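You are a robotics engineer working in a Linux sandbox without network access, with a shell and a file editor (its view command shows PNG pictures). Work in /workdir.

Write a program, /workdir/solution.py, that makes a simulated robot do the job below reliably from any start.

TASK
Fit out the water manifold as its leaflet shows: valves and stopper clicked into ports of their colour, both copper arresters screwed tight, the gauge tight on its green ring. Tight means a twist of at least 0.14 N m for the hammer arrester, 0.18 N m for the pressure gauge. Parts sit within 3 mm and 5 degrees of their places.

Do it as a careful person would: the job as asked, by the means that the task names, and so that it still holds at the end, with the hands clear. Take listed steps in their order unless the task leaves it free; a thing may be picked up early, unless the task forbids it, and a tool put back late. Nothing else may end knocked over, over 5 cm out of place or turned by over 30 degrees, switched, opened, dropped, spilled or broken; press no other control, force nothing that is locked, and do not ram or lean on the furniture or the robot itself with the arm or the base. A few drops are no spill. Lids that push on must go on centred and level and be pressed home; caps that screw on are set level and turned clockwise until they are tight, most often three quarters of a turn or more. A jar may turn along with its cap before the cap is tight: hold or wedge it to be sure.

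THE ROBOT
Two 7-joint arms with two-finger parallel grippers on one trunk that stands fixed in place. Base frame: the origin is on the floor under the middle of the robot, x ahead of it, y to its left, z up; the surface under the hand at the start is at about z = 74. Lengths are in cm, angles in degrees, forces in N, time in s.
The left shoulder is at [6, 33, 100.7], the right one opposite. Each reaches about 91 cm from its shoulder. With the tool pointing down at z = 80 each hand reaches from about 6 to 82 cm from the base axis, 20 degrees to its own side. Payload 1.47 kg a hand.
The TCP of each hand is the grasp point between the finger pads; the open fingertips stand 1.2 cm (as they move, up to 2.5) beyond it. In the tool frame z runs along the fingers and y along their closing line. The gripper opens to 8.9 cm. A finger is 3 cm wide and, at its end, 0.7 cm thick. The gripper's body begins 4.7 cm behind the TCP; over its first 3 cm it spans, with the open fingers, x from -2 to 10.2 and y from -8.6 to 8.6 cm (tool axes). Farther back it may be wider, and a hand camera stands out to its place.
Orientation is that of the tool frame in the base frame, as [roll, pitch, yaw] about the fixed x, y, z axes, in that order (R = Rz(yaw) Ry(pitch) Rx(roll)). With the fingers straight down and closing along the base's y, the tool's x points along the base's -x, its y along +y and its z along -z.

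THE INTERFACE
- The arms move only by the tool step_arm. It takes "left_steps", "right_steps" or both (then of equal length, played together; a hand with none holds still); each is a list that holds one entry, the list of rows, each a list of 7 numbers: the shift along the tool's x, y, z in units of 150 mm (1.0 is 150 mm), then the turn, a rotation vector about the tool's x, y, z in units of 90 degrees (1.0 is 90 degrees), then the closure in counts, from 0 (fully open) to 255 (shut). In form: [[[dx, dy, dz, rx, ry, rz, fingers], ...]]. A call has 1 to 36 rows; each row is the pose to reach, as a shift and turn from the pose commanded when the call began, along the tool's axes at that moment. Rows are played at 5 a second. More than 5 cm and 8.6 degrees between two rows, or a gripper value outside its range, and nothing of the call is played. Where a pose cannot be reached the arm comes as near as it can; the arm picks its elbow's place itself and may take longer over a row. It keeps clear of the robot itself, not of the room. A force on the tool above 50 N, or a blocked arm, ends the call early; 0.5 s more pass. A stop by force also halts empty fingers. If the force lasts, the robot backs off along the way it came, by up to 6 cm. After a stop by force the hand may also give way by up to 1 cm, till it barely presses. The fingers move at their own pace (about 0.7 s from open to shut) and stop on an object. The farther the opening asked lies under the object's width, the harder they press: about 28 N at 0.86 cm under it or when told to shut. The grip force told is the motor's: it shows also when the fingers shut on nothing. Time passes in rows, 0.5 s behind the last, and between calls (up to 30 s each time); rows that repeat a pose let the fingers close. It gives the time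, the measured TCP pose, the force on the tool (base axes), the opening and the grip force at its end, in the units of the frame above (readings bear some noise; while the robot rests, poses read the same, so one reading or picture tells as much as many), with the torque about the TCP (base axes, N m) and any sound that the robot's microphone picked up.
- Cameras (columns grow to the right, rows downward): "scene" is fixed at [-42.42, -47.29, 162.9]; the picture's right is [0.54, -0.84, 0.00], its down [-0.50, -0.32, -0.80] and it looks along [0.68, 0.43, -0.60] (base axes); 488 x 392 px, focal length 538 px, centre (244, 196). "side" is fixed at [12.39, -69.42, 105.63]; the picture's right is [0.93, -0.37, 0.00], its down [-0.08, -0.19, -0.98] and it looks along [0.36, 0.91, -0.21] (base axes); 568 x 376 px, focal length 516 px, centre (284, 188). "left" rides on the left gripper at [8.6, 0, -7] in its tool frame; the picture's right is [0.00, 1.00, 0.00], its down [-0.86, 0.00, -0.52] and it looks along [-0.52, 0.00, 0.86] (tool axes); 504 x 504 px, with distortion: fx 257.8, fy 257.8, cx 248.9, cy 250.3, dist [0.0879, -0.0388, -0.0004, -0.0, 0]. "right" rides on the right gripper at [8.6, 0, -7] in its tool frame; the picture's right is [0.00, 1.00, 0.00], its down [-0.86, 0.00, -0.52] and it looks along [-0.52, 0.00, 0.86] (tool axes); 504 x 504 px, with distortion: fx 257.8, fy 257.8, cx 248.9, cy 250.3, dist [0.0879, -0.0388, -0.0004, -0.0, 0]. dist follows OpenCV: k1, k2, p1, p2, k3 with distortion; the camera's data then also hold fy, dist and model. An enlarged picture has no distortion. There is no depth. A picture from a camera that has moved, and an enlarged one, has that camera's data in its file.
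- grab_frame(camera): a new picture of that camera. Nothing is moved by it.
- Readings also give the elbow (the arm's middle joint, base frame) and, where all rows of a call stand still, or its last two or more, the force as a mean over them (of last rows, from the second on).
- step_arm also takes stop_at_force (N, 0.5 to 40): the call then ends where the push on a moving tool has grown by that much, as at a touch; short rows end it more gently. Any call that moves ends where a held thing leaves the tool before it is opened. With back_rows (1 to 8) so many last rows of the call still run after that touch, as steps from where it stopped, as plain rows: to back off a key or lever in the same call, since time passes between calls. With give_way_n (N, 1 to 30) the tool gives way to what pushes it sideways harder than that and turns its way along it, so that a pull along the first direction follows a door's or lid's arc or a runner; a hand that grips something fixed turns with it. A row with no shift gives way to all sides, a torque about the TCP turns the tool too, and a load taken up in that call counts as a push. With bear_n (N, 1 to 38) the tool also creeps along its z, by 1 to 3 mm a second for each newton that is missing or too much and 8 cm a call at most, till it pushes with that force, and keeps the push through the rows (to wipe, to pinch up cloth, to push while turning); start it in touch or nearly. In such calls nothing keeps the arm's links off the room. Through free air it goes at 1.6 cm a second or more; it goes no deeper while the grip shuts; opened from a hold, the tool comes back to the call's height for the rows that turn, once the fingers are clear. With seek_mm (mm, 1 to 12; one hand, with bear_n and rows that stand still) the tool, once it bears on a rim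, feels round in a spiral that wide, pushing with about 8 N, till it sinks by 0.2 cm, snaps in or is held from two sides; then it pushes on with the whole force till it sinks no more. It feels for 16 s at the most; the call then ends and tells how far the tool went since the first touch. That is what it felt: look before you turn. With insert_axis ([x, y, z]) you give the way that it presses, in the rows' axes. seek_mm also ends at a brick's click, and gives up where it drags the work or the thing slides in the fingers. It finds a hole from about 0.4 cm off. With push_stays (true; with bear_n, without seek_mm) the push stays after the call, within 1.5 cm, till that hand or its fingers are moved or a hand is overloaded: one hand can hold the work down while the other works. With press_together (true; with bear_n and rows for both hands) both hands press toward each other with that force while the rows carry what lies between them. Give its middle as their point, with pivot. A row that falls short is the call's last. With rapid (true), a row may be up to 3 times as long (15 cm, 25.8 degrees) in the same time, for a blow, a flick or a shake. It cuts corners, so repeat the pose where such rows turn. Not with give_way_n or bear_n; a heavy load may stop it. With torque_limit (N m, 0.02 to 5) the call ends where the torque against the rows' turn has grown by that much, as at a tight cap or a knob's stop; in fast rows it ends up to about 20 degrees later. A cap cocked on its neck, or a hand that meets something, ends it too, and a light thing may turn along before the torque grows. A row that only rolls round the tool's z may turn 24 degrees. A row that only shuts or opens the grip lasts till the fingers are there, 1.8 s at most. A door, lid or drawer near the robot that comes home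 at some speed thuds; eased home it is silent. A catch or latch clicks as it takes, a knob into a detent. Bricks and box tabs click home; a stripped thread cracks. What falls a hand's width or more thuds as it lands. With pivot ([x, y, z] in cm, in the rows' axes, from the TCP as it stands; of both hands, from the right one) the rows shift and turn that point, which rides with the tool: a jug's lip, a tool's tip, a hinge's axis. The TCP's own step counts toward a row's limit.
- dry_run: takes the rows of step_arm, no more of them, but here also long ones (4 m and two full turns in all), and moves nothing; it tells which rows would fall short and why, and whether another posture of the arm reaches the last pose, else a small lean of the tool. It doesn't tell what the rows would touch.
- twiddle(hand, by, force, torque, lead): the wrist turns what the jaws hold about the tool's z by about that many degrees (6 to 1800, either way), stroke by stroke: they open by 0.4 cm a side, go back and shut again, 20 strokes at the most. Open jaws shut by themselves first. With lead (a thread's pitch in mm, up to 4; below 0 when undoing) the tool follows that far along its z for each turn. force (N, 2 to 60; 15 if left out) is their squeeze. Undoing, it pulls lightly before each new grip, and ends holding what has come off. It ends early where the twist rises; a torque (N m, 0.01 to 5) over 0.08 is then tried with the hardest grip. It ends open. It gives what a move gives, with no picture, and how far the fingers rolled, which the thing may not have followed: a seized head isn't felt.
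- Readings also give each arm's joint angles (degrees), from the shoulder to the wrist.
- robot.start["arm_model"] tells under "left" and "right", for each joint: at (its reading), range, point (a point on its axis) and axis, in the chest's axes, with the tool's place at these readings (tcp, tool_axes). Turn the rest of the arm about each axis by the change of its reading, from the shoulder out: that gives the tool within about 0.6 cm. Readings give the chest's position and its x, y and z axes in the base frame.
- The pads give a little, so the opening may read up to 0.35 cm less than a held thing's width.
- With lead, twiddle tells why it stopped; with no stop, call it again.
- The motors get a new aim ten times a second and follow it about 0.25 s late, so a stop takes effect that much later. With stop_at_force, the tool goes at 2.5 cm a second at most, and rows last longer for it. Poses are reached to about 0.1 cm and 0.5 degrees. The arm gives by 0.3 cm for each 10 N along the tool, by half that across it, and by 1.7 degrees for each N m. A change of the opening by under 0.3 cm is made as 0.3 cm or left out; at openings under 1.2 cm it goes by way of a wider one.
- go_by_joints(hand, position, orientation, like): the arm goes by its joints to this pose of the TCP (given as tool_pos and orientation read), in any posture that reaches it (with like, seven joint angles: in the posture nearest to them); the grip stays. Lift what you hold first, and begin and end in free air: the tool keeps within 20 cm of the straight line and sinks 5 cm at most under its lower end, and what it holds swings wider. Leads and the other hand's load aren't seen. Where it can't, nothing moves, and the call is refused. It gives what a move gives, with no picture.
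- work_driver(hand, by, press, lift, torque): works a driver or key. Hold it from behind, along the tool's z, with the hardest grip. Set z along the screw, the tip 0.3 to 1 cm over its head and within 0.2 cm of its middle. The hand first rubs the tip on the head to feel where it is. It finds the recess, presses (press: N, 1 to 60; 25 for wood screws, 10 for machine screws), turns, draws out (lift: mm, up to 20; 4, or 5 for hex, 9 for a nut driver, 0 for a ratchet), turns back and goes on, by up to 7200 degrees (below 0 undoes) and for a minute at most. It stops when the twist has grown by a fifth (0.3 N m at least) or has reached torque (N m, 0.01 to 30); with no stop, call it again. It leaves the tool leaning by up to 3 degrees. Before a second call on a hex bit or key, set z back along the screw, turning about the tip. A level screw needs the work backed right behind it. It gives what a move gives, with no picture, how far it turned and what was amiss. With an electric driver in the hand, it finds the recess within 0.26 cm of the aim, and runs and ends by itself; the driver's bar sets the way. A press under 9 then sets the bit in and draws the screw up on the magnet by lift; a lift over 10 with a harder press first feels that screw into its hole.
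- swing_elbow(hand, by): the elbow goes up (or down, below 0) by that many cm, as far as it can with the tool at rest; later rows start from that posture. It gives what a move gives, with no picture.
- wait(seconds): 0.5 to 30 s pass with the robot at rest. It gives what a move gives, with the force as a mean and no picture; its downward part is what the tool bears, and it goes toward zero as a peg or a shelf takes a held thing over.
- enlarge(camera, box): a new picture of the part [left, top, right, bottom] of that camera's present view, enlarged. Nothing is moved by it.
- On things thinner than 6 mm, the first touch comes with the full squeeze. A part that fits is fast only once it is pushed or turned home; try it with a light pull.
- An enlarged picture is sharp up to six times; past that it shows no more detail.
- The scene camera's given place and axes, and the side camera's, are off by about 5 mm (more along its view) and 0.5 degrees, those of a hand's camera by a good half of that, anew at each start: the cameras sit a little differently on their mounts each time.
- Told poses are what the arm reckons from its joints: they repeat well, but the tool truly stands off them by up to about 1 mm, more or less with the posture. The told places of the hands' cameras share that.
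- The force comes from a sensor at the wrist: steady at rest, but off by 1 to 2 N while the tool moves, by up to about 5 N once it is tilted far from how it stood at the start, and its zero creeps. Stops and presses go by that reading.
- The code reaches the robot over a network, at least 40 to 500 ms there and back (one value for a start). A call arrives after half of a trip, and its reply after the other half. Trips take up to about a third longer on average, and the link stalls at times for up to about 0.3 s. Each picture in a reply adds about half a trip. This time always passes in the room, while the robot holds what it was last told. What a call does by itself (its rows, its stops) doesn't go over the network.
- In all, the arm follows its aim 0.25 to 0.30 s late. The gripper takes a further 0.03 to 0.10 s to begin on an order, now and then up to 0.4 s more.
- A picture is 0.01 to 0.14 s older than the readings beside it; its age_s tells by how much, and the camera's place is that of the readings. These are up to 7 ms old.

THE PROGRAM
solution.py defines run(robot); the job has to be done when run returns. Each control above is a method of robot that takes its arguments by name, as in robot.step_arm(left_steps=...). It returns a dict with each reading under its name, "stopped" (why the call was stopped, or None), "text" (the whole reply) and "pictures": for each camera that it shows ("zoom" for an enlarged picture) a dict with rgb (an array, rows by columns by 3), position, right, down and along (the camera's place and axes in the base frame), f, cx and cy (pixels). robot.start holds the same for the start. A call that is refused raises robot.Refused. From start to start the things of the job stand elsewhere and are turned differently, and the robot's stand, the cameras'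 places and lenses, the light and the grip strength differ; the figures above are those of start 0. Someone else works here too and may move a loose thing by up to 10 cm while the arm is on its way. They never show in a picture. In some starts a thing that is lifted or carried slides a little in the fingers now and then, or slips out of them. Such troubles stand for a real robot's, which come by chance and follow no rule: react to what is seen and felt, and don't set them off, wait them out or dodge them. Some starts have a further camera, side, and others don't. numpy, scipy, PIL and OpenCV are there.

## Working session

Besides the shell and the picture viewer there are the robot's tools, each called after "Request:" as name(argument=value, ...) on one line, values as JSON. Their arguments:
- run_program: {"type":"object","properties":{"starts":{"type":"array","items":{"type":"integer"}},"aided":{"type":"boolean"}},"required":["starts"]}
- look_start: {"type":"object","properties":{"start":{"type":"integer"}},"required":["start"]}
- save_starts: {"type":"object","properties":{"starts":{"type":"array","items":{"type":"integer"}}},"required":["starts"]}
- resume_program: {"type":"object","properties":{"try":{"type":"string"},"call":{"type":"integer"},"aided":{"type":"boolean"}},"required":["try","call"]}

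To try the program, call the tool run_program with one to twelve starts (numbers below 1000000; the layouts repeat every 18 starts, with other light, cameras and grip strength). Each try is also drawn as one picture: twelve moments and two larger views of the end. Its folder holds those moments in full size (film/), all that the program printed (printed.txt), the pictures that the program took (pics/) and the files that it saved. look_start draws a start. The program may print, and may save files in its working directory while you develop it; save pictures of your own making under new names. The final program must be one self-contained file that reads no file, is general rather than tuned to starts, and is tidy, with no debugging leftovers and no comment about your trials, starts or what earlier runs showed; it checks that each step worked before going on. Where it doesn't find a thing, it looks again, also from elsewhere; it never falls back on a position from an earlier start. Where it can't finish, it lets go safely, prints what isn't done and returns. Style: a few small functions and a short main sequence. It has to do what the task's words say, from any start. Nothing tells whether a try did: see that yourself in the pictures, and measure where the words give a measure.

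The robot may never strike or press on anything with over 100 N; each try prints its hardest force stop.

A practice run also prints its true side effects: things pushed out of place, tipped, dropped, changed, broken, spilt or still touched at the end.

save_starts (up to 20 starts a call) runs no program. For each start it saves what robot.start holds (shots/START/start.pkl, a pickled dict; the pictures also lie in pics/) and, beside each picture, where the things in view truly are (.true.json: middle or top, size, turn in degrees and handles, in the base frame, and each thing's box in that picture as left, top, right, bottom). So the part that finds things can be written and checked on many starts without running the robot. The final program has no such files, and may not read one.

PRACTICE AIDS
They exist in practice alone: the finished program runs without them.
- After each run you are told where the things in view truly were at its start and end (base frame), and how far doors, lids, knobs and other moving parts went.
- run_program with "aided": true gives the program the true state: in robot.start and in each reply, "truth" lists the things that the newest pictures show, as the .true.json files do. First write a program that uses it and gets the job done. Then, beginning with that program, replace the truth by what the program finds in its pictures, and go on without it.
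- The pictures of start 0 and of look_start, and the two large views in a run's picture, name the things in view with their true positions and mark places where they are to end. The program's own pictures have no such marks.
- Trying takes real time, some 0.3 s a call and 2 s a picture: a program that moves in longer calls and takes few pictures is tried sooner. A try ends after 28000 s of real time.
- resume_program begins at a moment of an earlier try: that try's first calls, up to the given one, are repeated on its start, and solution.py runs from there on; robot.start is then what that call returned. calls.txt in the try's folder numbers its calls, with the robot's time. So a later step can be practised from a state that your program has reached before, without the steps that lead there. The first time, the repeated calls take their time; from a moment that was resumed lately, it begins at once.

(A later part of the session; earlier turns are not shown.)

Request:
run_program(starts=[48,49,50,51,53,63,70,54,55,57], aided=true)

```text
start 48: the program ran to its end; ended at 1256 s after 687 calls; force stops 0; side effects: none; picture: runs/027_start48/film.png
truly, at the start (base frame, cm): sealing ring middle [22.5, 3.1, 74.4], turned 116.0 degrees; valve cartridge middle [23.3, 0.6, 75.3], turned -26.0 degrees; valve cartridge middle [35.3, 36.5, 75.3], turned -74.0 degrees; valve cartridge middle [38.8, -6.0, 76.2], turned -38.0 degrees; blanking stopper middle [24.0, -16.3, 75.2], turned -164.0 degrees; valve cartridge middle [28.0, 40.7, 75.3], turned -169.0 degrees; valve cartridge middle [39.4, 4.0, 77.1], turned -3.0 degrees; valve cartridge middle [20.2, 31.9, 75.4], turned 118.0 degrees; valve cartridge middle [32.4, -15.0, 75.4], turned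 -110.0 degrees; hammer arrester middle [35.2, 8.9, 75.3], turned -11.0 degrees; hammer arrester middle [30.7, -0.4, 75.3], turned -147.0 degrees; pressure gauge middle [44.9, -16.2, 76.2], turned -36.0 degrees; valve block middle [28.3, 18.5, 75.0], turned -90.0 degrees; key tin middle [50.0, -34.0, 74.8], turned -87.0 degrees; leaflet middle [70.8, 1.2, 87.3], turned -103.0 degrees; green mailer left inner wall middle [35.0, -34.1, 74.1], turned to 0.0 degrees (shut 90.0, open 0.0)
truly, at the end (base frame, cm): sealing ring middle [42.6, -3.8, 79.0], turned 73.0 degrees; valve cartridge middle [42.6, 7.4, 80.4], turned -82.0 degrees; valve cartridge middle [49.4, 17.8, 80.4], turned 112.0 degrees; valve cartridge middle [42.6, 17.8, 80.4], turned -31.0 degrees; blanking stopper middle [49.4, 12.6, 79.8], turned -179.0 degrees; valve cartridge middle [49.4, 7.4, 80.4], turned -82.0 degrees; valve cartridge middle [42.6, 23.0, 80.4], turned -34.0 degrees; valve cartridge middle [42.6, 12.6, 80.4], turned -30.0 degrees; valve cartridge middle [49.4, 23.0, 80.4], turned -69.0 degrees; hammer arrester middle [42.6, 1.6, 82.5], turned -155.0 degrees; hammer arrester middle [49.4, 1.6, 82.5], turned -140.0 degrees; pressure gauge middle [42.6, -3.8, 81.6], turned 16.0 degrees; green mailer left front ear middle [26.0, -41.9, 74.1], turned to -0.0 degrees (shut 90.0, open 0.0); green mailer left inner wall middle [35.0, -34.1, 74.1], turned to 0.0 degrees (shut 90.0, open 0.0); green mailer left wall top middle [35.0, -37.5, 74.1], turned to 0.0 degrees (shut 90.0, open 0.0)
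truly, parts that move: green mailer left inner wall turns from 90 (shut) to 0 (open) degrees: 0 at the start, 0 to 0 on the way, 0 at the end; green mailer left wall top turns from 90 (shut) to 0 (open) degrees: 0 at the start, 0 to 0 on the way, 0 at the end; green mailer left front ear turns from 90 (shut) to 0 (open) degrees: -0 at the start, -0 to -0 on the way, -0 at the end; green mailer left outer wall turns from 90 (shut) to 0 (open) degrees: -0 at the start, -0 to -0 on the way, -0 at the end; green mailer left lid wing turns from 90 (shut) to 0 (open) degrees: 0 at the start, 0 to 0 on the way, 0 at the end; green mailer left back ear turns from 90 (shut) to 0 (open) degrees: 0 at the start, 0 to 0 on the way, 0 at the end
323 red valve, attempt 1: the red valve can't be seated from this grip
589 !! 319 go_by_joints stopped (left hand): the arm was blocked (forearm on something outside); the commanded pose is now the measure None
737 !! 395 go_by_joints stopped (left hand): the arm was blocked (forearm on something outside); the commanded pose is now the measure None
1256 END fitted 12 pics 97 cpu 78 real 1758 MB 312

start 49: the program ran to its end; ended at 976 s after 582 calls; force stops 1, the hardest at 50 N; side effects: none; picture: runs/027_start49/film.png
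truly, at the start (base frame, cm): sealing ring middle [24.2, -3.6, 74.4], turned 177.0 degrees; valve cartridge middle [34.4, 47.0, 75.4], turned -2.0 degrees; valve cartridge middle [50.3, 36.1, 75.3], turned 19.0 degrees; valve cartridge middle [27.9, 5.4, 75.3], turned -109.0 degrees; blanking stopper middle [36.7, 37.4, 75.2], turned 120.0 degrees; valve cartridge middle [36.1, 10.3, 75.5], turned 122.0 degrees; valve cartridge middle [48.2, 44.7, 75.4], turned -134.0 degrees; valve cartridge middle [25.5, 40.3, 75.4], turned -126.0 degrees; valve cartridge middle [18.8, 11.7, 75.4], turned -123.0 degrees; hammer arrester middle [34.1, -10.9, 75.3], turned 142.0 degrees; hammer arrester middle [23.4, -9.9, 75.3], turned 41.0 degrees; pressure gauge middle [35.2, -1.8, 76.2], turned -14.0 degrees; valve block middle [28.3, 23.5, 75.0], turned -90.0 degrees; key tin middle [50.0, -29.0, 74.8], turned -87.0 degrees; leaflet middle [70.8, 25.2, 87.3], turned -78.0 degrees; green mailer left inner wall middle [35.0, -29.1, 74.1], turned to 0.0 degrees (shut 90.0, open 0.0)
truly, at the end (base frame, cm): sealing ring middle [24.2, -3.6, 74.4], turned 177.0 degrees; valve cartridge middle [34.4, 47.0, 75.4], turned -2.0 degrees; valve cartridge middle [49.4, 12.4, 80.4], turned -134.0 degrees; valve cartridge middle [42.6, 28.0, 80.4], turned -104.0 degrees; blanking stopper middle [49.4, 17.6, 79.8], turned -149.0 degrees; valve cartridge middle [49.4, 22.8, 80.4], turned 176.0 degrees; valve cartridge middle [42.6, 17.6, 80.4], turned -10.0 degrees; valve cartridge middle [42.6, 22.8, 80.4], turned -128.0 degrees; valve cartridge middle [49.4, 28.0, 80.4], turned -60.0 degrees; hammer arrester middle [34.1, -10.9, 75.3], turned 142.0 degrees; hammer arrester middle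 [23.4, -9.9, 75.3], turned 41.0 degrees; pressure gauge middle [35.2, -1.8, 76.2], turned -14.0 degrees; valve block middle [28.3, 23.5, 75.0], turned -90.0 degrees; green mailer left front ear middle [26.0, -36.9, 74.1], turned to -0.0 degrees (shut 90.0, open 0.0); green mailer left wall top middle [35.0, -32.5, 74.1], turned to 0.0 degrees (shut 90.0, open 0.0); green mailer left outer wall middle [35.0, -36.0, 74.1], turned to -0.0 degrees (shut 90.0, open 0.0)
truly, parts that move: green mailer left inner wall turns from 90 (shut) to 0 (open) degrees: 0 at the start, 0 to 0 on the way, 0 at the end; green mailer left wall top turns from 90 (shut) to 0 (open) degrees: 0 at the start, 0 to 0 on the way, 0 at the end; green mailer left front ear turns from 90 (shut) to 0 (open) degrees: -0 at the start, -0 to -0 on the way, -0 at the end; green mailer left outer wall turns from 90 (shut) to 0 (open) degrees: -0 at the start, -0 to -0 on the way, -0 at the end; green mailer left back ear turns from 90 (shut) to 0 (open) degrees: 0 at the start, 0 to 0 on the way, 0 at the end
307 !! 179 step_arm stopped in row 1 (left hand): the force on the tool passed its limit at 50 N (the readings are from after the  snap
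702 blue valve, attempt 1: the fingers met something at the blue valve
734 blue valve, attempt 2: the fingers met something at the blue valve
767 blue valve, attempt 3: the fingers met something at the blue valve
793 blue valve, attempt 4: the fingers met something at the blue valve
826 blue valve, attempt 5: the fingers met something at the blue valve
851 blue valve, attempt 6: the fingers met something at the blue valve
884 blue valve, attempt 7: the fingers met something at the blue valve
912 blue valve, attempt 8: the fingers met something at the blue valve
943 blue valve, attempt 9: the fingers met something at the blue valve
972 blue valve, attempt 10: the fingers met something at the blue valve
972 Stopped: the blue valve could not be fitted. Not fitted: blue valve, ring, arrester, arrester, gauge
976 END fitted 7 pics 120 cpu 89 real 1407 MB 318

start 50: the program ran to its end; ended at 1532 s after 765 calls; force stops 0; side effects: none; picture: runs/027_start50/film.png
truly, at the start (base frame, cm): sealing ring middle [20.3, 20.3, 74.4], turned 100.0 degrees; valve cartridge middle [25.3, 37.6, 75.2], turned 71.0 degrees; valve cartridge middle [34.4, 43.4, 75.3], turned 131.0 degrees; valve cartridge middle [29.3, -10.9, 75.3], turned -168.0 degrees; blanking stopper middle [22.1, 7.7, 75.2], turned -113.0 degrees; valve cartridge middle [49.8, 40.4, 75.4], turned -84.0 degrees; valve cartridge middle [36.5, 25.5, 75.4], turned 94.0 degrees; valve cartridge middle [34.2, -4.6, 75.4], turned 142.0 degrees; valve cartridge middle [21.0, 13.0, 75.4], turned -112.0 degrees; hammer arrester middle [27.9, 5.3, 75.3], turned 146.0 degrees; hammer arrester middle [38.3, -13.2, 75.3], turned 4.0 degrees; pressure gauge middle [35.1, 6.7, 76.2], turned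 112.0 degrees; leaflet middle [70.5, 3.9, 87.3], turned -78.0 degrees; valve block middle [28.3, 23.5, 75.0], turned -90.0 degrees; key tin middle [50.0, -29.0, 74.8], turned -87.0 degrees
truly, at the end (base frame, cm): sealing ring middle [42.5, 1.3, 79.0], turned 171.0 degrees; valve cartridge middle [42.6, 17.6, 80.4], turned 67.0 degrees; valve cartridge middle [49.4, 22.8, 80.4], turned -37.0 degrees; valve cartridge middle [42.6, 28.1, 80.4], turned -129.0 degrees; blanking stopper middle [49.4, 17.6, 79.8], turned -90.0 degrees; valve cartridge middle [49.4, 12.4, 80.4], turned -38.0 degrees; valve cartridge middle [42.6, 22.8, 80.4], turned -7.0 degrees; valve cartridge middle [42.6, 12.4, 80.4], turned -155.0 degrees; valve cartridge middle [49.4, 28.0, 80.4], turned -36.0 degrees; hammer arrester middle [42.6, 6.6, 82.5], turned 84.0 degrees; hammer arrester middle [49.4, 6.6, 82.5], turned 85.0 degrees; pressure gauge middle [42.6, 1.2, 81.6], turned 75.0 degrees; green mailer left front ear middle [26.0, -36.9, 74.1], turned to -0.0 degrees (shut 90.0, open 0.0); valve block middle [28.3, 23.5, 75.0], turned -90.0 degrees; green mailer left wall top middle [35.0, -32.5, 74.1], turned to 0.0 degrees (shut 90.0, open 0.0); green mailer left outer wall middle [35.0, -36.0, 74.1], turned to -0.0 degrees (shut 90.0, open 0.0)
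truly, parts that move: green mailer left front ear turns from 90 (shut) to 0 (open) degrees: -0 at the start, -0 to -0 on the way, -0 at the end; green mailer left wall top turns from 90 (shut) to 0 (open) degrees: 0 at the start, 0 to 0 on the way, 0 at the end; green mailer left outer wall turns from 90 (shut) to 0 (open) degrees: -0 at the start, -0 to -0 on the way, -0 at the end; green mailer left inner wall turns from 90 (shut) to 0 (open) degrees: 0 at the start, 0 to 0 on the way, 0 at the end; green mailer left back ear turns from 90 (shut) to 0 (open) degrees: 0 at the start, 0 to 0 on the way, 0 at the end
147 red valve, attempt 1: the red valve was not gripped well
290 red valve, attempt 1: no clear way for the arm
456 !! 231 go_by_joints stopped (left hand): the held thing left the tool; the commanded pose is now the measured one None
456 red valve, attempt 1: the red valve slipped out of the fingers
633 blue valve, attempt 1: the fingers met something at the blue valve
1532 END fitted 12 pics 133 cpu 113 real 2035 MB 324

start 51: the program ran to its end; ended at 1368 s after 751 calls; force stops 1, the hardest at 50 N; side effects: none; picture: runs/027_start51/film.png
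truly, at the start (base frame, cm): sealing ring middle [44.2, 43.3, 74.4], turned -176.0 degrees; valve cartridge middle [40.1, 3.4, 75.4], turned -14.0 degrees; valve cartridge middle [48.9, 38.2, 75.3], turned 151.0 degrees; valve cartridge middle [62.0, 33.0, 75.3], turned -130.0 degrees; blanking stopper middle [35.5, 15.5, 75.2], turned -114.0 degrees; valve cartridge middle [54.4, 31.9, 75.3], turned 83.0 degrees; valve cartridge middle [47.2, 4.7, 75.4], turned -9.0 degrees; valve cartridge middle [49.8, 15.6, 75.3], turned 162.0 degrees; valve cartridge middle [35.3, 26.5, 75.4], turned -91.0 degrees; hammer arrester middle [49.0, -19.9, 75.3], turned 167.0 degrees; hammer arrester middle [47.7, -3.9, 75.3], turned -172.0 degrees; pressure gauge middle [38.9, -8.0, 76.2], turned -87.0 degrees; valve block middle [43.3, 18.5, 75.0], turned -90.0 degrees; leaflet middle [82.0, 4.9, 87.3], turned -89.0 degrees; green mailer left inner wall middle [50.0, -34.1, 74.1], turned to 0.0 degrees (shut 90.0, open 0.0)
truly, at the end (base frame, cm): sealing ring middle [57.6, -3.9, 79.0], turned 90.0 degrees; valve cartridge middle [57.6, 23.0, 80.4], turned 105.0 degrees; valve cartridge middle [64.4, 7.4, 80.4], turned 89.0 degrees; valve cartridge middle [57.6, 17.8, 80.4], turned -118.0 degrees; blanking stopper middle [64.4, 12.6, 79.8], turned 157.0 degrees; valve cartridge middle [64.4, 23.0, 80.4], turned 23.0 degrees; valve cartridge middle [57.6, 12.6, 80.4], turned -52.0 degrees; valve cartridge middle [57.6, 7.4, 80.4], turned -82.0 degrees; valve cartridge middle [64.4, 17.8, 80.4], turned -105.0 degrees; hammer arrester middle [64.4, 1.6, 82.5], turned -156.0 degrees; hammer arrester middle [57.6, 1.6, 82.5], turned -153.0 degrees; pressure gauge middle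 [57.6, -3.8, 81.6], turned -49.0 degrees
truly, parts that move: green mailer left inner wall turns from 90 (shut) to 0 (open) degrees: 0 at the start, 0 to 0 on the way, 0 at the end; green mailer left front ear turns from 90 (shut) to 0 (open) degrees: -0 at the start, -0 to -0 on the way, -0 at the end; green mailer left wall top turns from 90 (shut) to 0 (open) degrees: 0 at the start, 0 to 0 on the way, 0 at the end; green mailer left outer wall turns from 90 (shut) to 0 (open) degrees: -0 at the start, -0 to -0 on the way, -0 at the end; green mailer left back ear turns from 90 (shut) to 0 (open) degrees: 0 at the start, 0 to 0 on the way, 0 at the end
268 !! 148 step_arm stopped in row 1 (left hand): the force on the tool passed its limit at 50 N (the readings are from after the  snap
715 blue valve, attempt 1: the fingers met something at the blue valve
742 blue valve, attempt 2: the fingers met something at the blue valve
768 blue valve, attempt 3: the fingers met something at the blue valve
895 ring, attempt 1: the ring is not where it was
1368 END fitted 12 pics 124 cpu 121 real 1876 MB 358

start 53: the program ran to its end; ended at 1358 s after 683 calls; force stops 1, the hardest at 50 N; side effects: none; picture: runs/027_start53/film.png
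truly, at the start (base frame, cm): sealing ring middle [49.2, -5.0, 74.4], turned -112.0 degrees; valve cartridge middle [41.1, 43.7, 75.4], turned 39.0 degrees; valve cartridge middle [53.6, 15.3, 77.1], turned 115.0 degrees; valve cartridge middle [59.7, -15.3, 75.3], turned 32.0 degrees; blanking stopper middle [35.8, 11.4, 75.2], turned 8.0 degrees; valve cartridge middle [54.9, 31.5, 75.3], turned 5.0 degrees; valve cartridge middle [39.5, 37.1, 75.4], turned 35.0 degrees; valve cartridge middle [46.4, 35.5, 75.4], turned -105.0 degrees; valve cartridge middle [50.1, 9.4, 75.4], turned 120.0 degrees; hammer arrester middle [41.1, 0.4, 75.3], turned 90.0 degrees; hammer arrester middle [48.2, -21.6, 75.3], turned 8.0 degrees; pressure gauge middle [38.7, -5.9, 76.2], turned -157.0 degrees; valve block middle [43.3, 18.5, 75.0], turned -90.0 degrees; green mailer left inner wall middle [50.0, -34.1, 74.1], turned to 0.0 degrees (shut 90.0, open 0.0); green mailer left wall top middle [50.0, -37.5, 74.1], turned to 0.0 degrees (shut 90.0, open 0.0); green mailer left outer wall middle [50.0, -41.0, 74.1], turned to -0.0 degrees (shut 90.0, open 0.0)
truly, at the end (base frame, cm): sealing ring middle [57.6, -3.7, 79.0], turned -127.0 degrees; valve cartridge middle [57.6, 23.0, 80.4], turned -104.0 degrees; valve cartridge middle [64.4, 23.0, 80.4], turned 143.0 degrees; valve cartridge middle [57.6, 17.8, 80.4], turned 69.0 degrees; blanking stopper middle [64.4, 12.6, 79.8], turned -71.0 degrees; valve cartridge middle [64.4, 17.8, 80.4], turned -119.0 degrees; valve cartridge middle [57.6, 7.4, 80.4], turned -134.0 degrees; valve cartridge middle [57.6, 12.6, 80.4], turned -112.0 degrees; valve cartridge middle [64.4, 7.4, 80.4], turned -113.0 degrees; hammer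 arrester middle [57.6, 1.6, 82.5], turned 70.0 degrees; hammer arrester middle [64.4, 1.6, 82.5], turned 73.0 degrees; pressure gauge middle [57.6, -3.8, 81.6], turned 135.0 degrees
truly, parts that move: green mailer left inner wall turns from 90 (shut) to 0 (open) degrees: 0 at the start, 0 to 0 on the way, 0 at the end; green mailer left wall top turns from 90 (shut) to 0 (open) degrees: 0 at the start, 0 to 0 on the way, 0 at the end; green mailer left outer wall turns from 90 (shut) to 0 (open) degrees: -0 at the start, -0 to -0 on the way, -0 at the end; green mailer left front ear turns from 90 (shut) to 0 (open) degrees: -0 at the start, -0 to -0 on the way, -0 at the end; green mailer left back ear turns from 90 (shut) to 0 (open) degrees: 0 at the start, 0 to 0 on the way, 0 at the end
428 !! 212 step_arm stopped in row 1 (left hand): the force on the tool passed its limit at 50 N (the readings are from after the  snap
1358 END fitted 12 pics 100 cpu 86 real 1859 MB 355

start 63: the program ran to its end; ended at 1153 s after 665 calls; force stops 0; side effects: none; picture: runs/027_start63/film.png
truly, at the start (base frame, cm): sealing ring middle [37.3, -13.2, 74.4], turned -57.0 degrees; valve cartridge middle [42.2, 20.1, 75.9], turned -176.0 degrees; valve cartridge middle [52.8, 33.7, 75.4], turned -17.0 degrees; valve cartridge middle [32.7, 35.6, 75.3], turned 130.0 degrees; blanking stopper middle [26.0, 16.6, 75.2], turned 170.0 degrees; valve cartridge middle [44.0, 31.8, 75.4], turned -68.0 degrees; valve cartridge middle [27.3, 1.8, 75.4], turned 84.0 degrees; valve cartridge middle [36.3, -23.2, 75.4], turned 61.0 degrees; valve cartridge middle [40.6, -2.1, 75.3], turned -180.0 degrees; hammer arrester middle [34.7, 0.8, 75.3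], turned -148.0 degrees; hammer arrester middle [23.9, 8.2, 75.3], turned -29.0 degrees; pressure gauge middle [24.5, -6.0, 76.2], turned -130.0 degrees; valve block middle [33.3, 18.5, 75.0], turned -90.0 degrees; green mailer left inner wall middle [40.0, -34.1, 74.1], turned to 0.0 degrees (shut 90.0, open 0.0); key tin middle [55.0, -34.0, 74.8], turned -87.0 degrees; green mailer left wall top middle [40.0, -37.5, 74.1], turned to 0.0 degrees (shut 90.0, open 0.0)
truly, at the end (base frame, cm): sealing ring middle [47.6, -3.8, 79.0], turned -43.0 degrees; valve cartridge middle [47.6, 12.6, 80.4], turned -135.0 degrees; valve cartridge middle [54.4, 17.8, 80.4], turned -82.0 degrees; valve cartridge middle [47.6, 7.4, 80.4], turned -148.0 degrees; blanking stopper middle [54.4, 12.6, 79.8], turned -172.0 degrees; valve cartridge middle [54.4, 23.0, 80.4], turned -83.0 degrees; valve cartridge middle [47.6, 17.8, 80.4], turned -122.0 degrees; valve cartridge middle [47.6, 23.0, 80.4], turned -60.0 degrees; valve cartridge middle [54.4, 7.4, 80.4], turned 96.0 degrees; hammer arrester middle [47.6, 1.6, 82.5], turned 130.0 degrees; hammer arrester middle [54.4, 1.6, 82.5], turned -5.0 degrees; pressure gauge middle [47.6, -3.8, 81.6], turned -77.0 degrees
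truly, parts that move: green mailer left inner wall turns from 90 (shut) to 0 (open) degrees: 0 at the start, 0 to 0 on the way, 0 at the end; green mailer left wall top turns from 90 (shut) to 0 (open) degrees: 0 at the start, 0 to 0 on the way, 0 at the end; green mailer left front ear turns from 90 (shut) to 0 (open) degrees: -0 at the start, -0 to -0 on the way, -0 at the end; green mailer left outer wall turns from 90 (shut) to 0 (open) degrees: -0 at the start, -0 to -0 on the way, -0 at the end
1153 END fitted 12 pics 99 cpu 78 real 1652 MB 315

start 70: the program ran to its end; ended at 821 s after 472 calls; force stops 2, the hardest at 50 N; side effects: mf valve7 is still touched; picture: runs/027_start70/film.png
truly, at the start (base frame, cm): sealing ring middle [45.6, -2.6, 74.4], turned -87.0 degrees; valve cartridge middle [61.0, 20.2, 75.4], turned -116.0 degrees; valve cartridge middle [45.2, 7.5, 75.3], turned 167.0 degrees; valve cartridge middle [60.6, 14.4, 75.3], turned 166.0 degrees; blanking stopper middle [49.3, 34.4, 75.2], turned -132.0 degrees; valve cartridge middle [57.4, 5.0, 75.4], turned 177.0 degrees; valve cartridge middle [44.7, 14.2, 75.4], turned 162.0 degrees; valve cartridge middle [64.7, 28.1, 75.8], turned 62.0 degrees; valve cartridge middle [59.9, 39.2, 75.4], turned 166.0 degrees; hammer arrester middle [56.9, -3.7, 75.3], turned -7.0 degrees; hammer arrester middle [50.6, 3.2, 75.3], turned -8.0 degrees; pressure gauge middle [58.3, -12.1, 76.2], turned 13.0 degrees; valve block middle [53.3, 18.5, 75.0], turned -90.0 degrees
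truly, at the end (base frame, cm): sealing ring middle [45.6, -2.6, 74.4], turned -87.0 degrees; valve cartridge middle [67.6, 17.8, 80.4], turned -109.0 degrees; valve cartridge middle [74.4, 17.8, 80.4], turned -157.0 degrees; valve cartridge middle [67.6, 23.0, 80.4], turned 95.0 degrees; blanking stopper middle [74.4, 12.6, 79.8], turned -155.0 degrees; valve cartridge middle [74.4, 23.0, 80.4], turned 141.0 degrees; valve cartridge middle [67.6, 12.6, 80.4], turned -135.0 degrees; valve cartridge middle [65.6, 30.4, 86.8], turned 64.0 degrees; valve cartridge middle [74.4, 7.4, 80.4], turned -159.0 degrees; hammer arrester middle [56.9, -3.7, 75.3], turned -7.0 degrees; hammer arrester middle [50.6, 3.2, 75.3], turned -8.0 degrees; pressure gauge middle [58.3, -12.1, 76.2], turned 13.0 degrees; valve block middle [53.3, 18.5, 75.0], turned -90.0 degrees; leaflet middle [95.9, 8.2, 87.3], turned -106.0 degrees
truly, parts that move: side window slides from 0 (shut) to 300 (open) mm: -0 at the start, -0 to -0 on the way, -0 at the end; green mailer left inner wall turns from 90 (shut) to 0 (open) degrees: 0 at the start, 0 to 0 on the way, 0 at the end; green mailer left front ear turns from 90 (shut) to 0 (open) degrees: -0 at the start, -0 to -0 on the way, -0 at the end; green mailer left wall top turns from 90 (shut) to 0 (open) degrees: 0 at the start, 0 to 0 on the way, 0 at the end; green mailer left outer wall turns from 90 (shut) to 0 (open) degrees: -0 at the start, -0 to -0 on the way, -0 at the end
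268 !! 161 step_arm stopped in row 1 (left hand): the force on the tool passed its limit at 50 N (the readings are from after the  snap
365 !! 216 step_arm stopped in row 1 (left hand): the force on the tool passed its limit at 50 N (the readings are from after the  snap
490 blue valve, attempt 1: the blue valve slipped out of the fingers
788 blue valve, attempt 1: the blue valve slipped out of the fingers
820 blue valve, attempt 2: no place to put the blue valve down
820 blue valve, attempt 3: no place to put the blue valve down
820 blue valve, attempt 4: no place to put the blue valve down
820 blue valve, attempt 5: no place to put the blue valve down
820 blue valve, attempt 6: no place to put the blue valve down
820 blue valve, attempt 7: no place to put the blue valve down
820 blue valve, attempt 8: no place to put the blue valve down
820 blue valve, attempt 9: no place to put the blue valve down
820 blue valve, attempt 10: no place to put the blue valve down
820 Stopped: the blue valve could not be fitted. Not fitted: blue valve, ring, arrester, arrester, gauge
820 END fitted 7 pics 96 cpu 83 real 1221 MB 324

start 54: the program ran to its end; ended at 1408 s after 828 calls; force stops 1, the hardest at 50 N; side effects: none; picture: runs/027_start54/film.png
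truly, at the start (base frame, cm): sealing ring middle [30.8, -13.1, 74.4], turned 144.0 degrees; valve cartridge middle [40.9, 19.7, 75.4], turned -76.0 degrees; valve cartridge middle [44.1, -2.5, 77.1], turned -22.0 degrees; valve cartridge middle [38.8, -16.1, 75.3], turned 87.0 degrees; blanking stopper middle [48.5, 41.6, 75.2], turned 160.0 degrees; valve cartridge middle [36.5, 42.7, 75.3], turned 47.0 degrees; valve cartridge middle [23.8, 24.2, 75.4], turned 159.0 degrees; valve cartridge middle [27.1, 1.6, 75.4], turned -24.0 degrees; valve cartridge middle [40.7, 14.4, 75.3], turned 157.0 degrees; hammer arrester middle [43.1, -9.8, 75.3], turned -137.0 degrees; hammer arrester middle [53.1, 36.3, 75.3], turned -84.0 degrees; pressure gauge middle [35.1, 0.8, 76.2], turned -156.0 degrees; valve block middle [33.3, 18.5, 75.0], turned -90.0 degrees; green mailer left inner wall middle [40.0, -34.1, 74.1], turned to 0.0 degrees (shut 90.0, open 0.0); green mailer left wall top middle [40.0, -37.5, 74.1], turned to 0.0 degrees (shut 90.0, open 0.0); key tin middle [55.0, -34.0, 74.8], turned -87.0 degrees
truly, at the end (base frame, cm): sealing ring middle [47.6, -3.7, 79.0], turned 159.0 degrees; valve cartridge middle [47.6, 7.4, 80.4], turned -173.0 degrees; valve cartridge middle [54.4, 23.0, 80.4], turned 22.0 degrees; valve cartridge middle [47.6, 23.0, 80.4], turned -98.0 degrees; blanking stopper middle [54.4, 12.6, 79.8], turned -89.0 degrees; valve cartridge middle [54.4, 7.4, 80.4], turned -94.0 degrees; valve cartridge middle [47.6, 17.8, 80.4], turned -119.0 degrees; valve cartridge middle [47.6, 12.6, 80.4], turned -121.0 degrees; valve cartridge middle [54.4, 17.8, 80.4], turned 70.0 degrees; hammer arrester middle [47.6, 1.6, 82.5], turned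 130.0 degrees; hammer arrester middle [54.4, 1.6, 82.5], turned 122.0 degrees; pressure gauge middle [47.6, -3.8, 81.6], turned -132.0 degrees; green mailer left front ear middle [31.0, -41.9, 74.1], turned to -0.0 degrees (shut 90.0, open 0.0)
truly, parts that move: green mailer left inner wall turns from 90 (shut) to 0 (open) degrees: 0 at the start, 0 to 0 on the way, 0 at the end; green mailer left wall top turns from 90 (shut) to 0 (open) degrees: 0 at the start, 0 to 0 on the way, 0 at the end; green mailer left outer wall turns from 90 (shut) to 0 (open) degrees: -0 at the start, -0 to -0 on the way, -0 at the end; green mailer left front ear turns from 90 (shut) to 0 (open) degrees: -0 at the start, -0 to -0 on the way, -0 at the end; green mailer left back ear turns from 90 (shut) to 0 (open) degrees: 0 at the start, 0 to 0 on the way, 0 at the end; green mailer left lid wing turns from 90 (shut) to 0 (open) degrees: 0 at the start, 0 to 0 on the way, 0 at the end
223 red valve, attempt 1: the fingers met something at the red valve
252 red valve, attempt 2: the fingers met something at the red valve
286 !! 161 go_by_joints stopped (left hand): the held thing left the tool; the commanded pose is now the measured one thud
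286 red valve, attempt 3: the red valve slipped out of the fingers
317 !! 182 go_by_joints stopped (left hand): the held thing left the tool; the commanded pose is now the measured one thud
317 red valve, attempt 4: the red valve slipped out of the fingers
420 red valve, attempt 1: the fingers met something at the red valve
447 red valve, attempt 2: the fingers met something at the red valve
472 !! 266 step_arm stopped in row 1 (left hand): the arm was blocked (forearm on something outside); the commanded pose is now th None
472 red valve, attempt 3: the fingers met something at the red valve
473 !! 267 step_arm stopped in row 3 (left hand): the arm was blocked (forearm on something outside); the commanded pose is now th None
709 !! 410 step_arm stopped in row 1 (left hand): the force on the tool passed its limit at 50 N (the readings are from after the  snap
762 blue valve, attempt 1: it is not home
1407 END fitted 12 pics 150 cpu 136 real 1949 MB 354

start 55: the program ran to its end; ended at 1612 s after 774 calls; force stops 1, the hardest at 50 N; side effects: none; picture: runs/027_start55/film.png
truly, at the start (base frame, cm): sealing ring middle [41.9, -8.5, 74.4], turned -89.0 degrees; valve cartridge middle [54.5, 35.2, 75.4], turned -41.0 degrees; valve cartridge middle [39.7, 32.5, 75.3], turned 71.0 degrees; valve cartridge middle [33.2, -2.1, 75.3], turned -144.0 degrees; blanking stopper middle [50.0, 41.5, 75.2], turned 161.0 degrees; valve cartridge middle [46.2, 24.4, 75.5], turned -166.0 degrees; valve cartridge middle [48.3, -1.2, 76.2], turned -16.0 degrees; valve cartridge middle [41.1, 43.5, 75.4], turned -144.0 degrees; valve cartridge middle [31.2, 22.9, 75.3], turned 173.0 degrees; hammer arrester middle [41.4, 1.5, 77.9], turned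 -100.0 degrees; hammer arrester middle [48.9, -15.3, 75.3], turned -119.0 degrees; pressure gauge middle [34.3, -10.8, 76.2], turned 47.0 degrees; valve block middle [38.3, 18.5, 75.0], turned -90.0 degrees; green mailer left inner wall middle [45.0, -34.1, 74.1], turned to 0.0 degrees (shut 90.0, open 0.0); green mailer left wall top middle [45.0, -37.5, 74.1], turned to 0.0 degrees (shut 90.0, open 0.0); green mailer left outer wall middle [45.0, -41.0, 74.1], turned to -0.0 degrees (shut 90.0, open 0.0)
truly, at the end (base frame, cm): sealing ring middle [52.6, -3.8, 79.0], turned -74.0 degrees; valve cartridge middle [52.6, 17.8, 80.4], turned 112.0 degrees; valve cartridge middle [59.4, 17.8, 80.4], turned 9.0 degrees; valve cartridge middle [52.6, 23.0, 80.4], turned -98.0 degrees; blanking stopper middle [59.4, 12.6, 79.8], turned 154.0 degrees; valve cartridge middle [59.4, 7.4, 80.4], turned 150.0 degrees; valve cartridge middle [52.6, 12.6, 80.4], turned -127.0 degrees; valve cartridge middle [52.6, 7.4, 80.4], turned -98.0 degrees; valve cartridge middle [59.4, 23.0, 80.4], turned -96.0 degrees; hammer arrester middle [59.4, 1.6, 82.5], turned -43.0 degrees; hammer arrester middle [52.6, 1.6, 82.5], turned 176.0 degrees; pressure gauge middle [52.6, -3.8, 81.6], turned 95.0 degrees
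truly, parts that move: green mailer left inner wall turns from 90 (shut) to 0 (open) degrees: 0 at the start, 0 to 0 on the way, 0 at the end; green mailer left wall top turns from 90 (shut) to 0 (open) degrees: 0 at the start, 0 to 0 on the way, 0 at the end; green mailer left outer wall turns from 90 (shut) to 0 (open) degrees: -0 at the start, -0 to -0 on the way, -0 at the end; green mailer left front ear turns from 90 (shut) to 0 (open) degrees: -0 at the start, -0 to -0 on the way, -0 at the end
717 !! 342 step_arm stopped in row 1 (left hand): the force on the tool passed its limit at 50 N (the readings are from after the  snap
748 blue valve, attempt 1: the blue valve slipped out of the fingers
1611 END fitted 12 pics 124 cpu 93 real 2100 MB 318

start 57: the program ran to its end; ended at 1219 s after 683 calls; force stops 1, the hardest at 50 N; side effects: none; picture: runs/027_start57/film.png
truly, at the start (base frame, cm): sealing ring middle [40.6, -14.2, 74.4], turned -36.0 degrees; valve cartridge middle [42.1, 37.7, 75.4], turned -159.0 degrees; valve cartridge middle [34.1, 37.0, 75.3], turned 158.0 degrees; valve cartridge middle [42.9, -0.1, 76.2], turned 72.0 degrees; blanking stopper middle [39.2, -11.2, 75.1], turned 61.0 degrees; valve cartridge middle [48.9, 31.6, 75.3], turned -106.0 degrees; valve cartridge middle [25.7, 22.7, 75.4], turned -100.0 degrees; valve cartridge middle [25.6, 0.4, 75.4], turned -105.0 degrees; valve cartridge middle [40.5, 22.8, 75.4], turned -104.0 degrees; hammer arrester middle [41.1, -23.1, 75.3], turned -163.0 degrees; hammer arrester middle [51.2, -11.9, 75.3], turned -95.0 degrees; pressure gauge middle [32.5, -14.0, 76.2], turned 178.0 degrees; key tin middle [55.0, -34.0, 74.8], turned -87.0 degrees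; valve block middle [33.3, 18.5, 75.0], turned -90.0 degrees; green mailer left lid wing middle [58.0, -42.9, 74.1], turned to 0.0 degrees (shut 90.0, open 0.0); green mailer left back ear middle [48.9, -41.9, 74.1], turned to 0.0 degrees (shut 90.0, open 0.0)
truly, at the end (base frame, cm): sealing ring middle [47.5, -3.8, 79.0], turned -21.0 degrees; valve cartridge middle [47.6, 7.4, 80.4], turned 69.0 degrees; valve cartridge middle [54.4, 23.0, 80.4], turned 160.0 degrees; valve cartridge middle [47.6, 12.6, 80.4], turned -17.0 degrees; blanking stopper middle [54.4, 12.6, 79.8], turned 157.0 degrees; valve cartridge middle [54.4, 17.8, 80.4], turned 89.0 degrees; valve cartridge middle [47.6, 23.0, 80.4], turned -81.0 degrees; valve cartridge middle [47.6, 17.8, 80.4], turned -75.0 degrees; valve cartridge middle [54.4, 7.4, 80.4], turned -97.0 degrees; hammer arrester middle [54.4, 1.6, 82.5], turned 131.0 degrees; hammer arrester middle [47.6, 1.6, 82.5], turned -155.0 degrees; pressure gauge middle [47.6, -3.8, 81.6], turned -144.0 degrees
truly, parts that move: green mailer left lid wing turns from 90 (shut) to 0 (open) degrees: 0 at the start, 0 to 0 on the way, 0 at the end; green mailer left back ear turns from 90 (shut) to 0 (open) degrees: 0 at the start, 0 to 0 on the way, 0 at the end; green mailer left inner wall turns from 90 (shut) to 0 (open) degrees: 0 at the start, 0 to 0 on the way, 0 at the end; green mailer left wall top turns from 90 (shut) to 0 (open) degrees: 0 at the start, 0 to 0 on the way, 0 at the end; green mailer left outer wall turns from 90 (shut) to 0 (open) degrees: -0 at the start, -0 to -0 on the way, -0 at the end; green mailer left front ear turns from 90 (shut) to 0 (open) degrees: -0 at the start, -0 to -0 on the way, -0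 at the end
187 !! 108 step_arm stopped in row 1 (left hand): the force on the tool passed its limit at 50 N (the readings are from after the  snap
609 !! 341 go_by_joints stopped (left hand): the held thing left the tool; the commanded pose is now the measured one thud
609 blue valve, attempt 1: the blue valve slipped out of the fingers
1218 END fitted 12 pics 105 cpu 80 real 1719 MB 335
```

```bash
cd /workdir; ls; cat lg.sh; cat build.sh; wc -l src/*
```

```text
__pycache__
build.sh
d1.py
data.pkl
data.py
dev.py
devlog.py
devres.py
devstress.py
e1.py
e2.py
fake.py
g1.py
held.py
hp.py
lg.sh
lib0.py
lst.py
mem.py
mkres.py
mont.py
ng.py
pics
pm.py
pp.py
presses.py
rl.py
runs
s1.py
s10.py
s2.py
s3.py
s4.py
s5.py
s6.py
s7.py
s8.py
s9.py
scr.py
seeks.py
shots
slips.py
solution.py
src
start0
sub.py
t1.py
t10.py
t11.py
t12.py
t13.py
t14.py
t2.py
t3.py
t4.py
t5.py
t6.py
t7.py
t8.py
t9.py
tmp
#!/bin/bash
# lg.sh RUN FROM TO [width]: compact log between times
awk -v a=$2 -v b=$3 '$1+0>=a && $1+0<=b' runs/$1/log.txt | grep -v -E "^ *[0-9.]+ +(#[0-9]+ pic|grips|direct_grip|sight_again|look_closely|= True)" | sed -E 's/ +/ /g; s/\[ /[/g; s/, /,/g; s/ q\[[^]]*\]//; s/red valve/R/g; s/blue valve/B/g; s/\{.stop_at_force.: ([0-9]+)\}/saf\1/; s/[0-9]+ \((left|right) hand\): the force on the tool changed by as much as was asked/STOP/' | cut -c1-${4:-170}
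#!/bin/bash
cd /workdir; cat src/[a-z]_*.py > solution.py; [ "$1" = final ] || cat devlog.py >> solution.py; [ "$1" = stress ] && cat devstress.py >> solution.py; python -m py_compile solution.py; wc -l solution.py
  264 src/a_model.py
  284 src/b_arm.py
  199 src/c_see.py
  164 src/d_parts.py
  155 src/e_plan.py
  326 src/f_run.py
 1392 total
```

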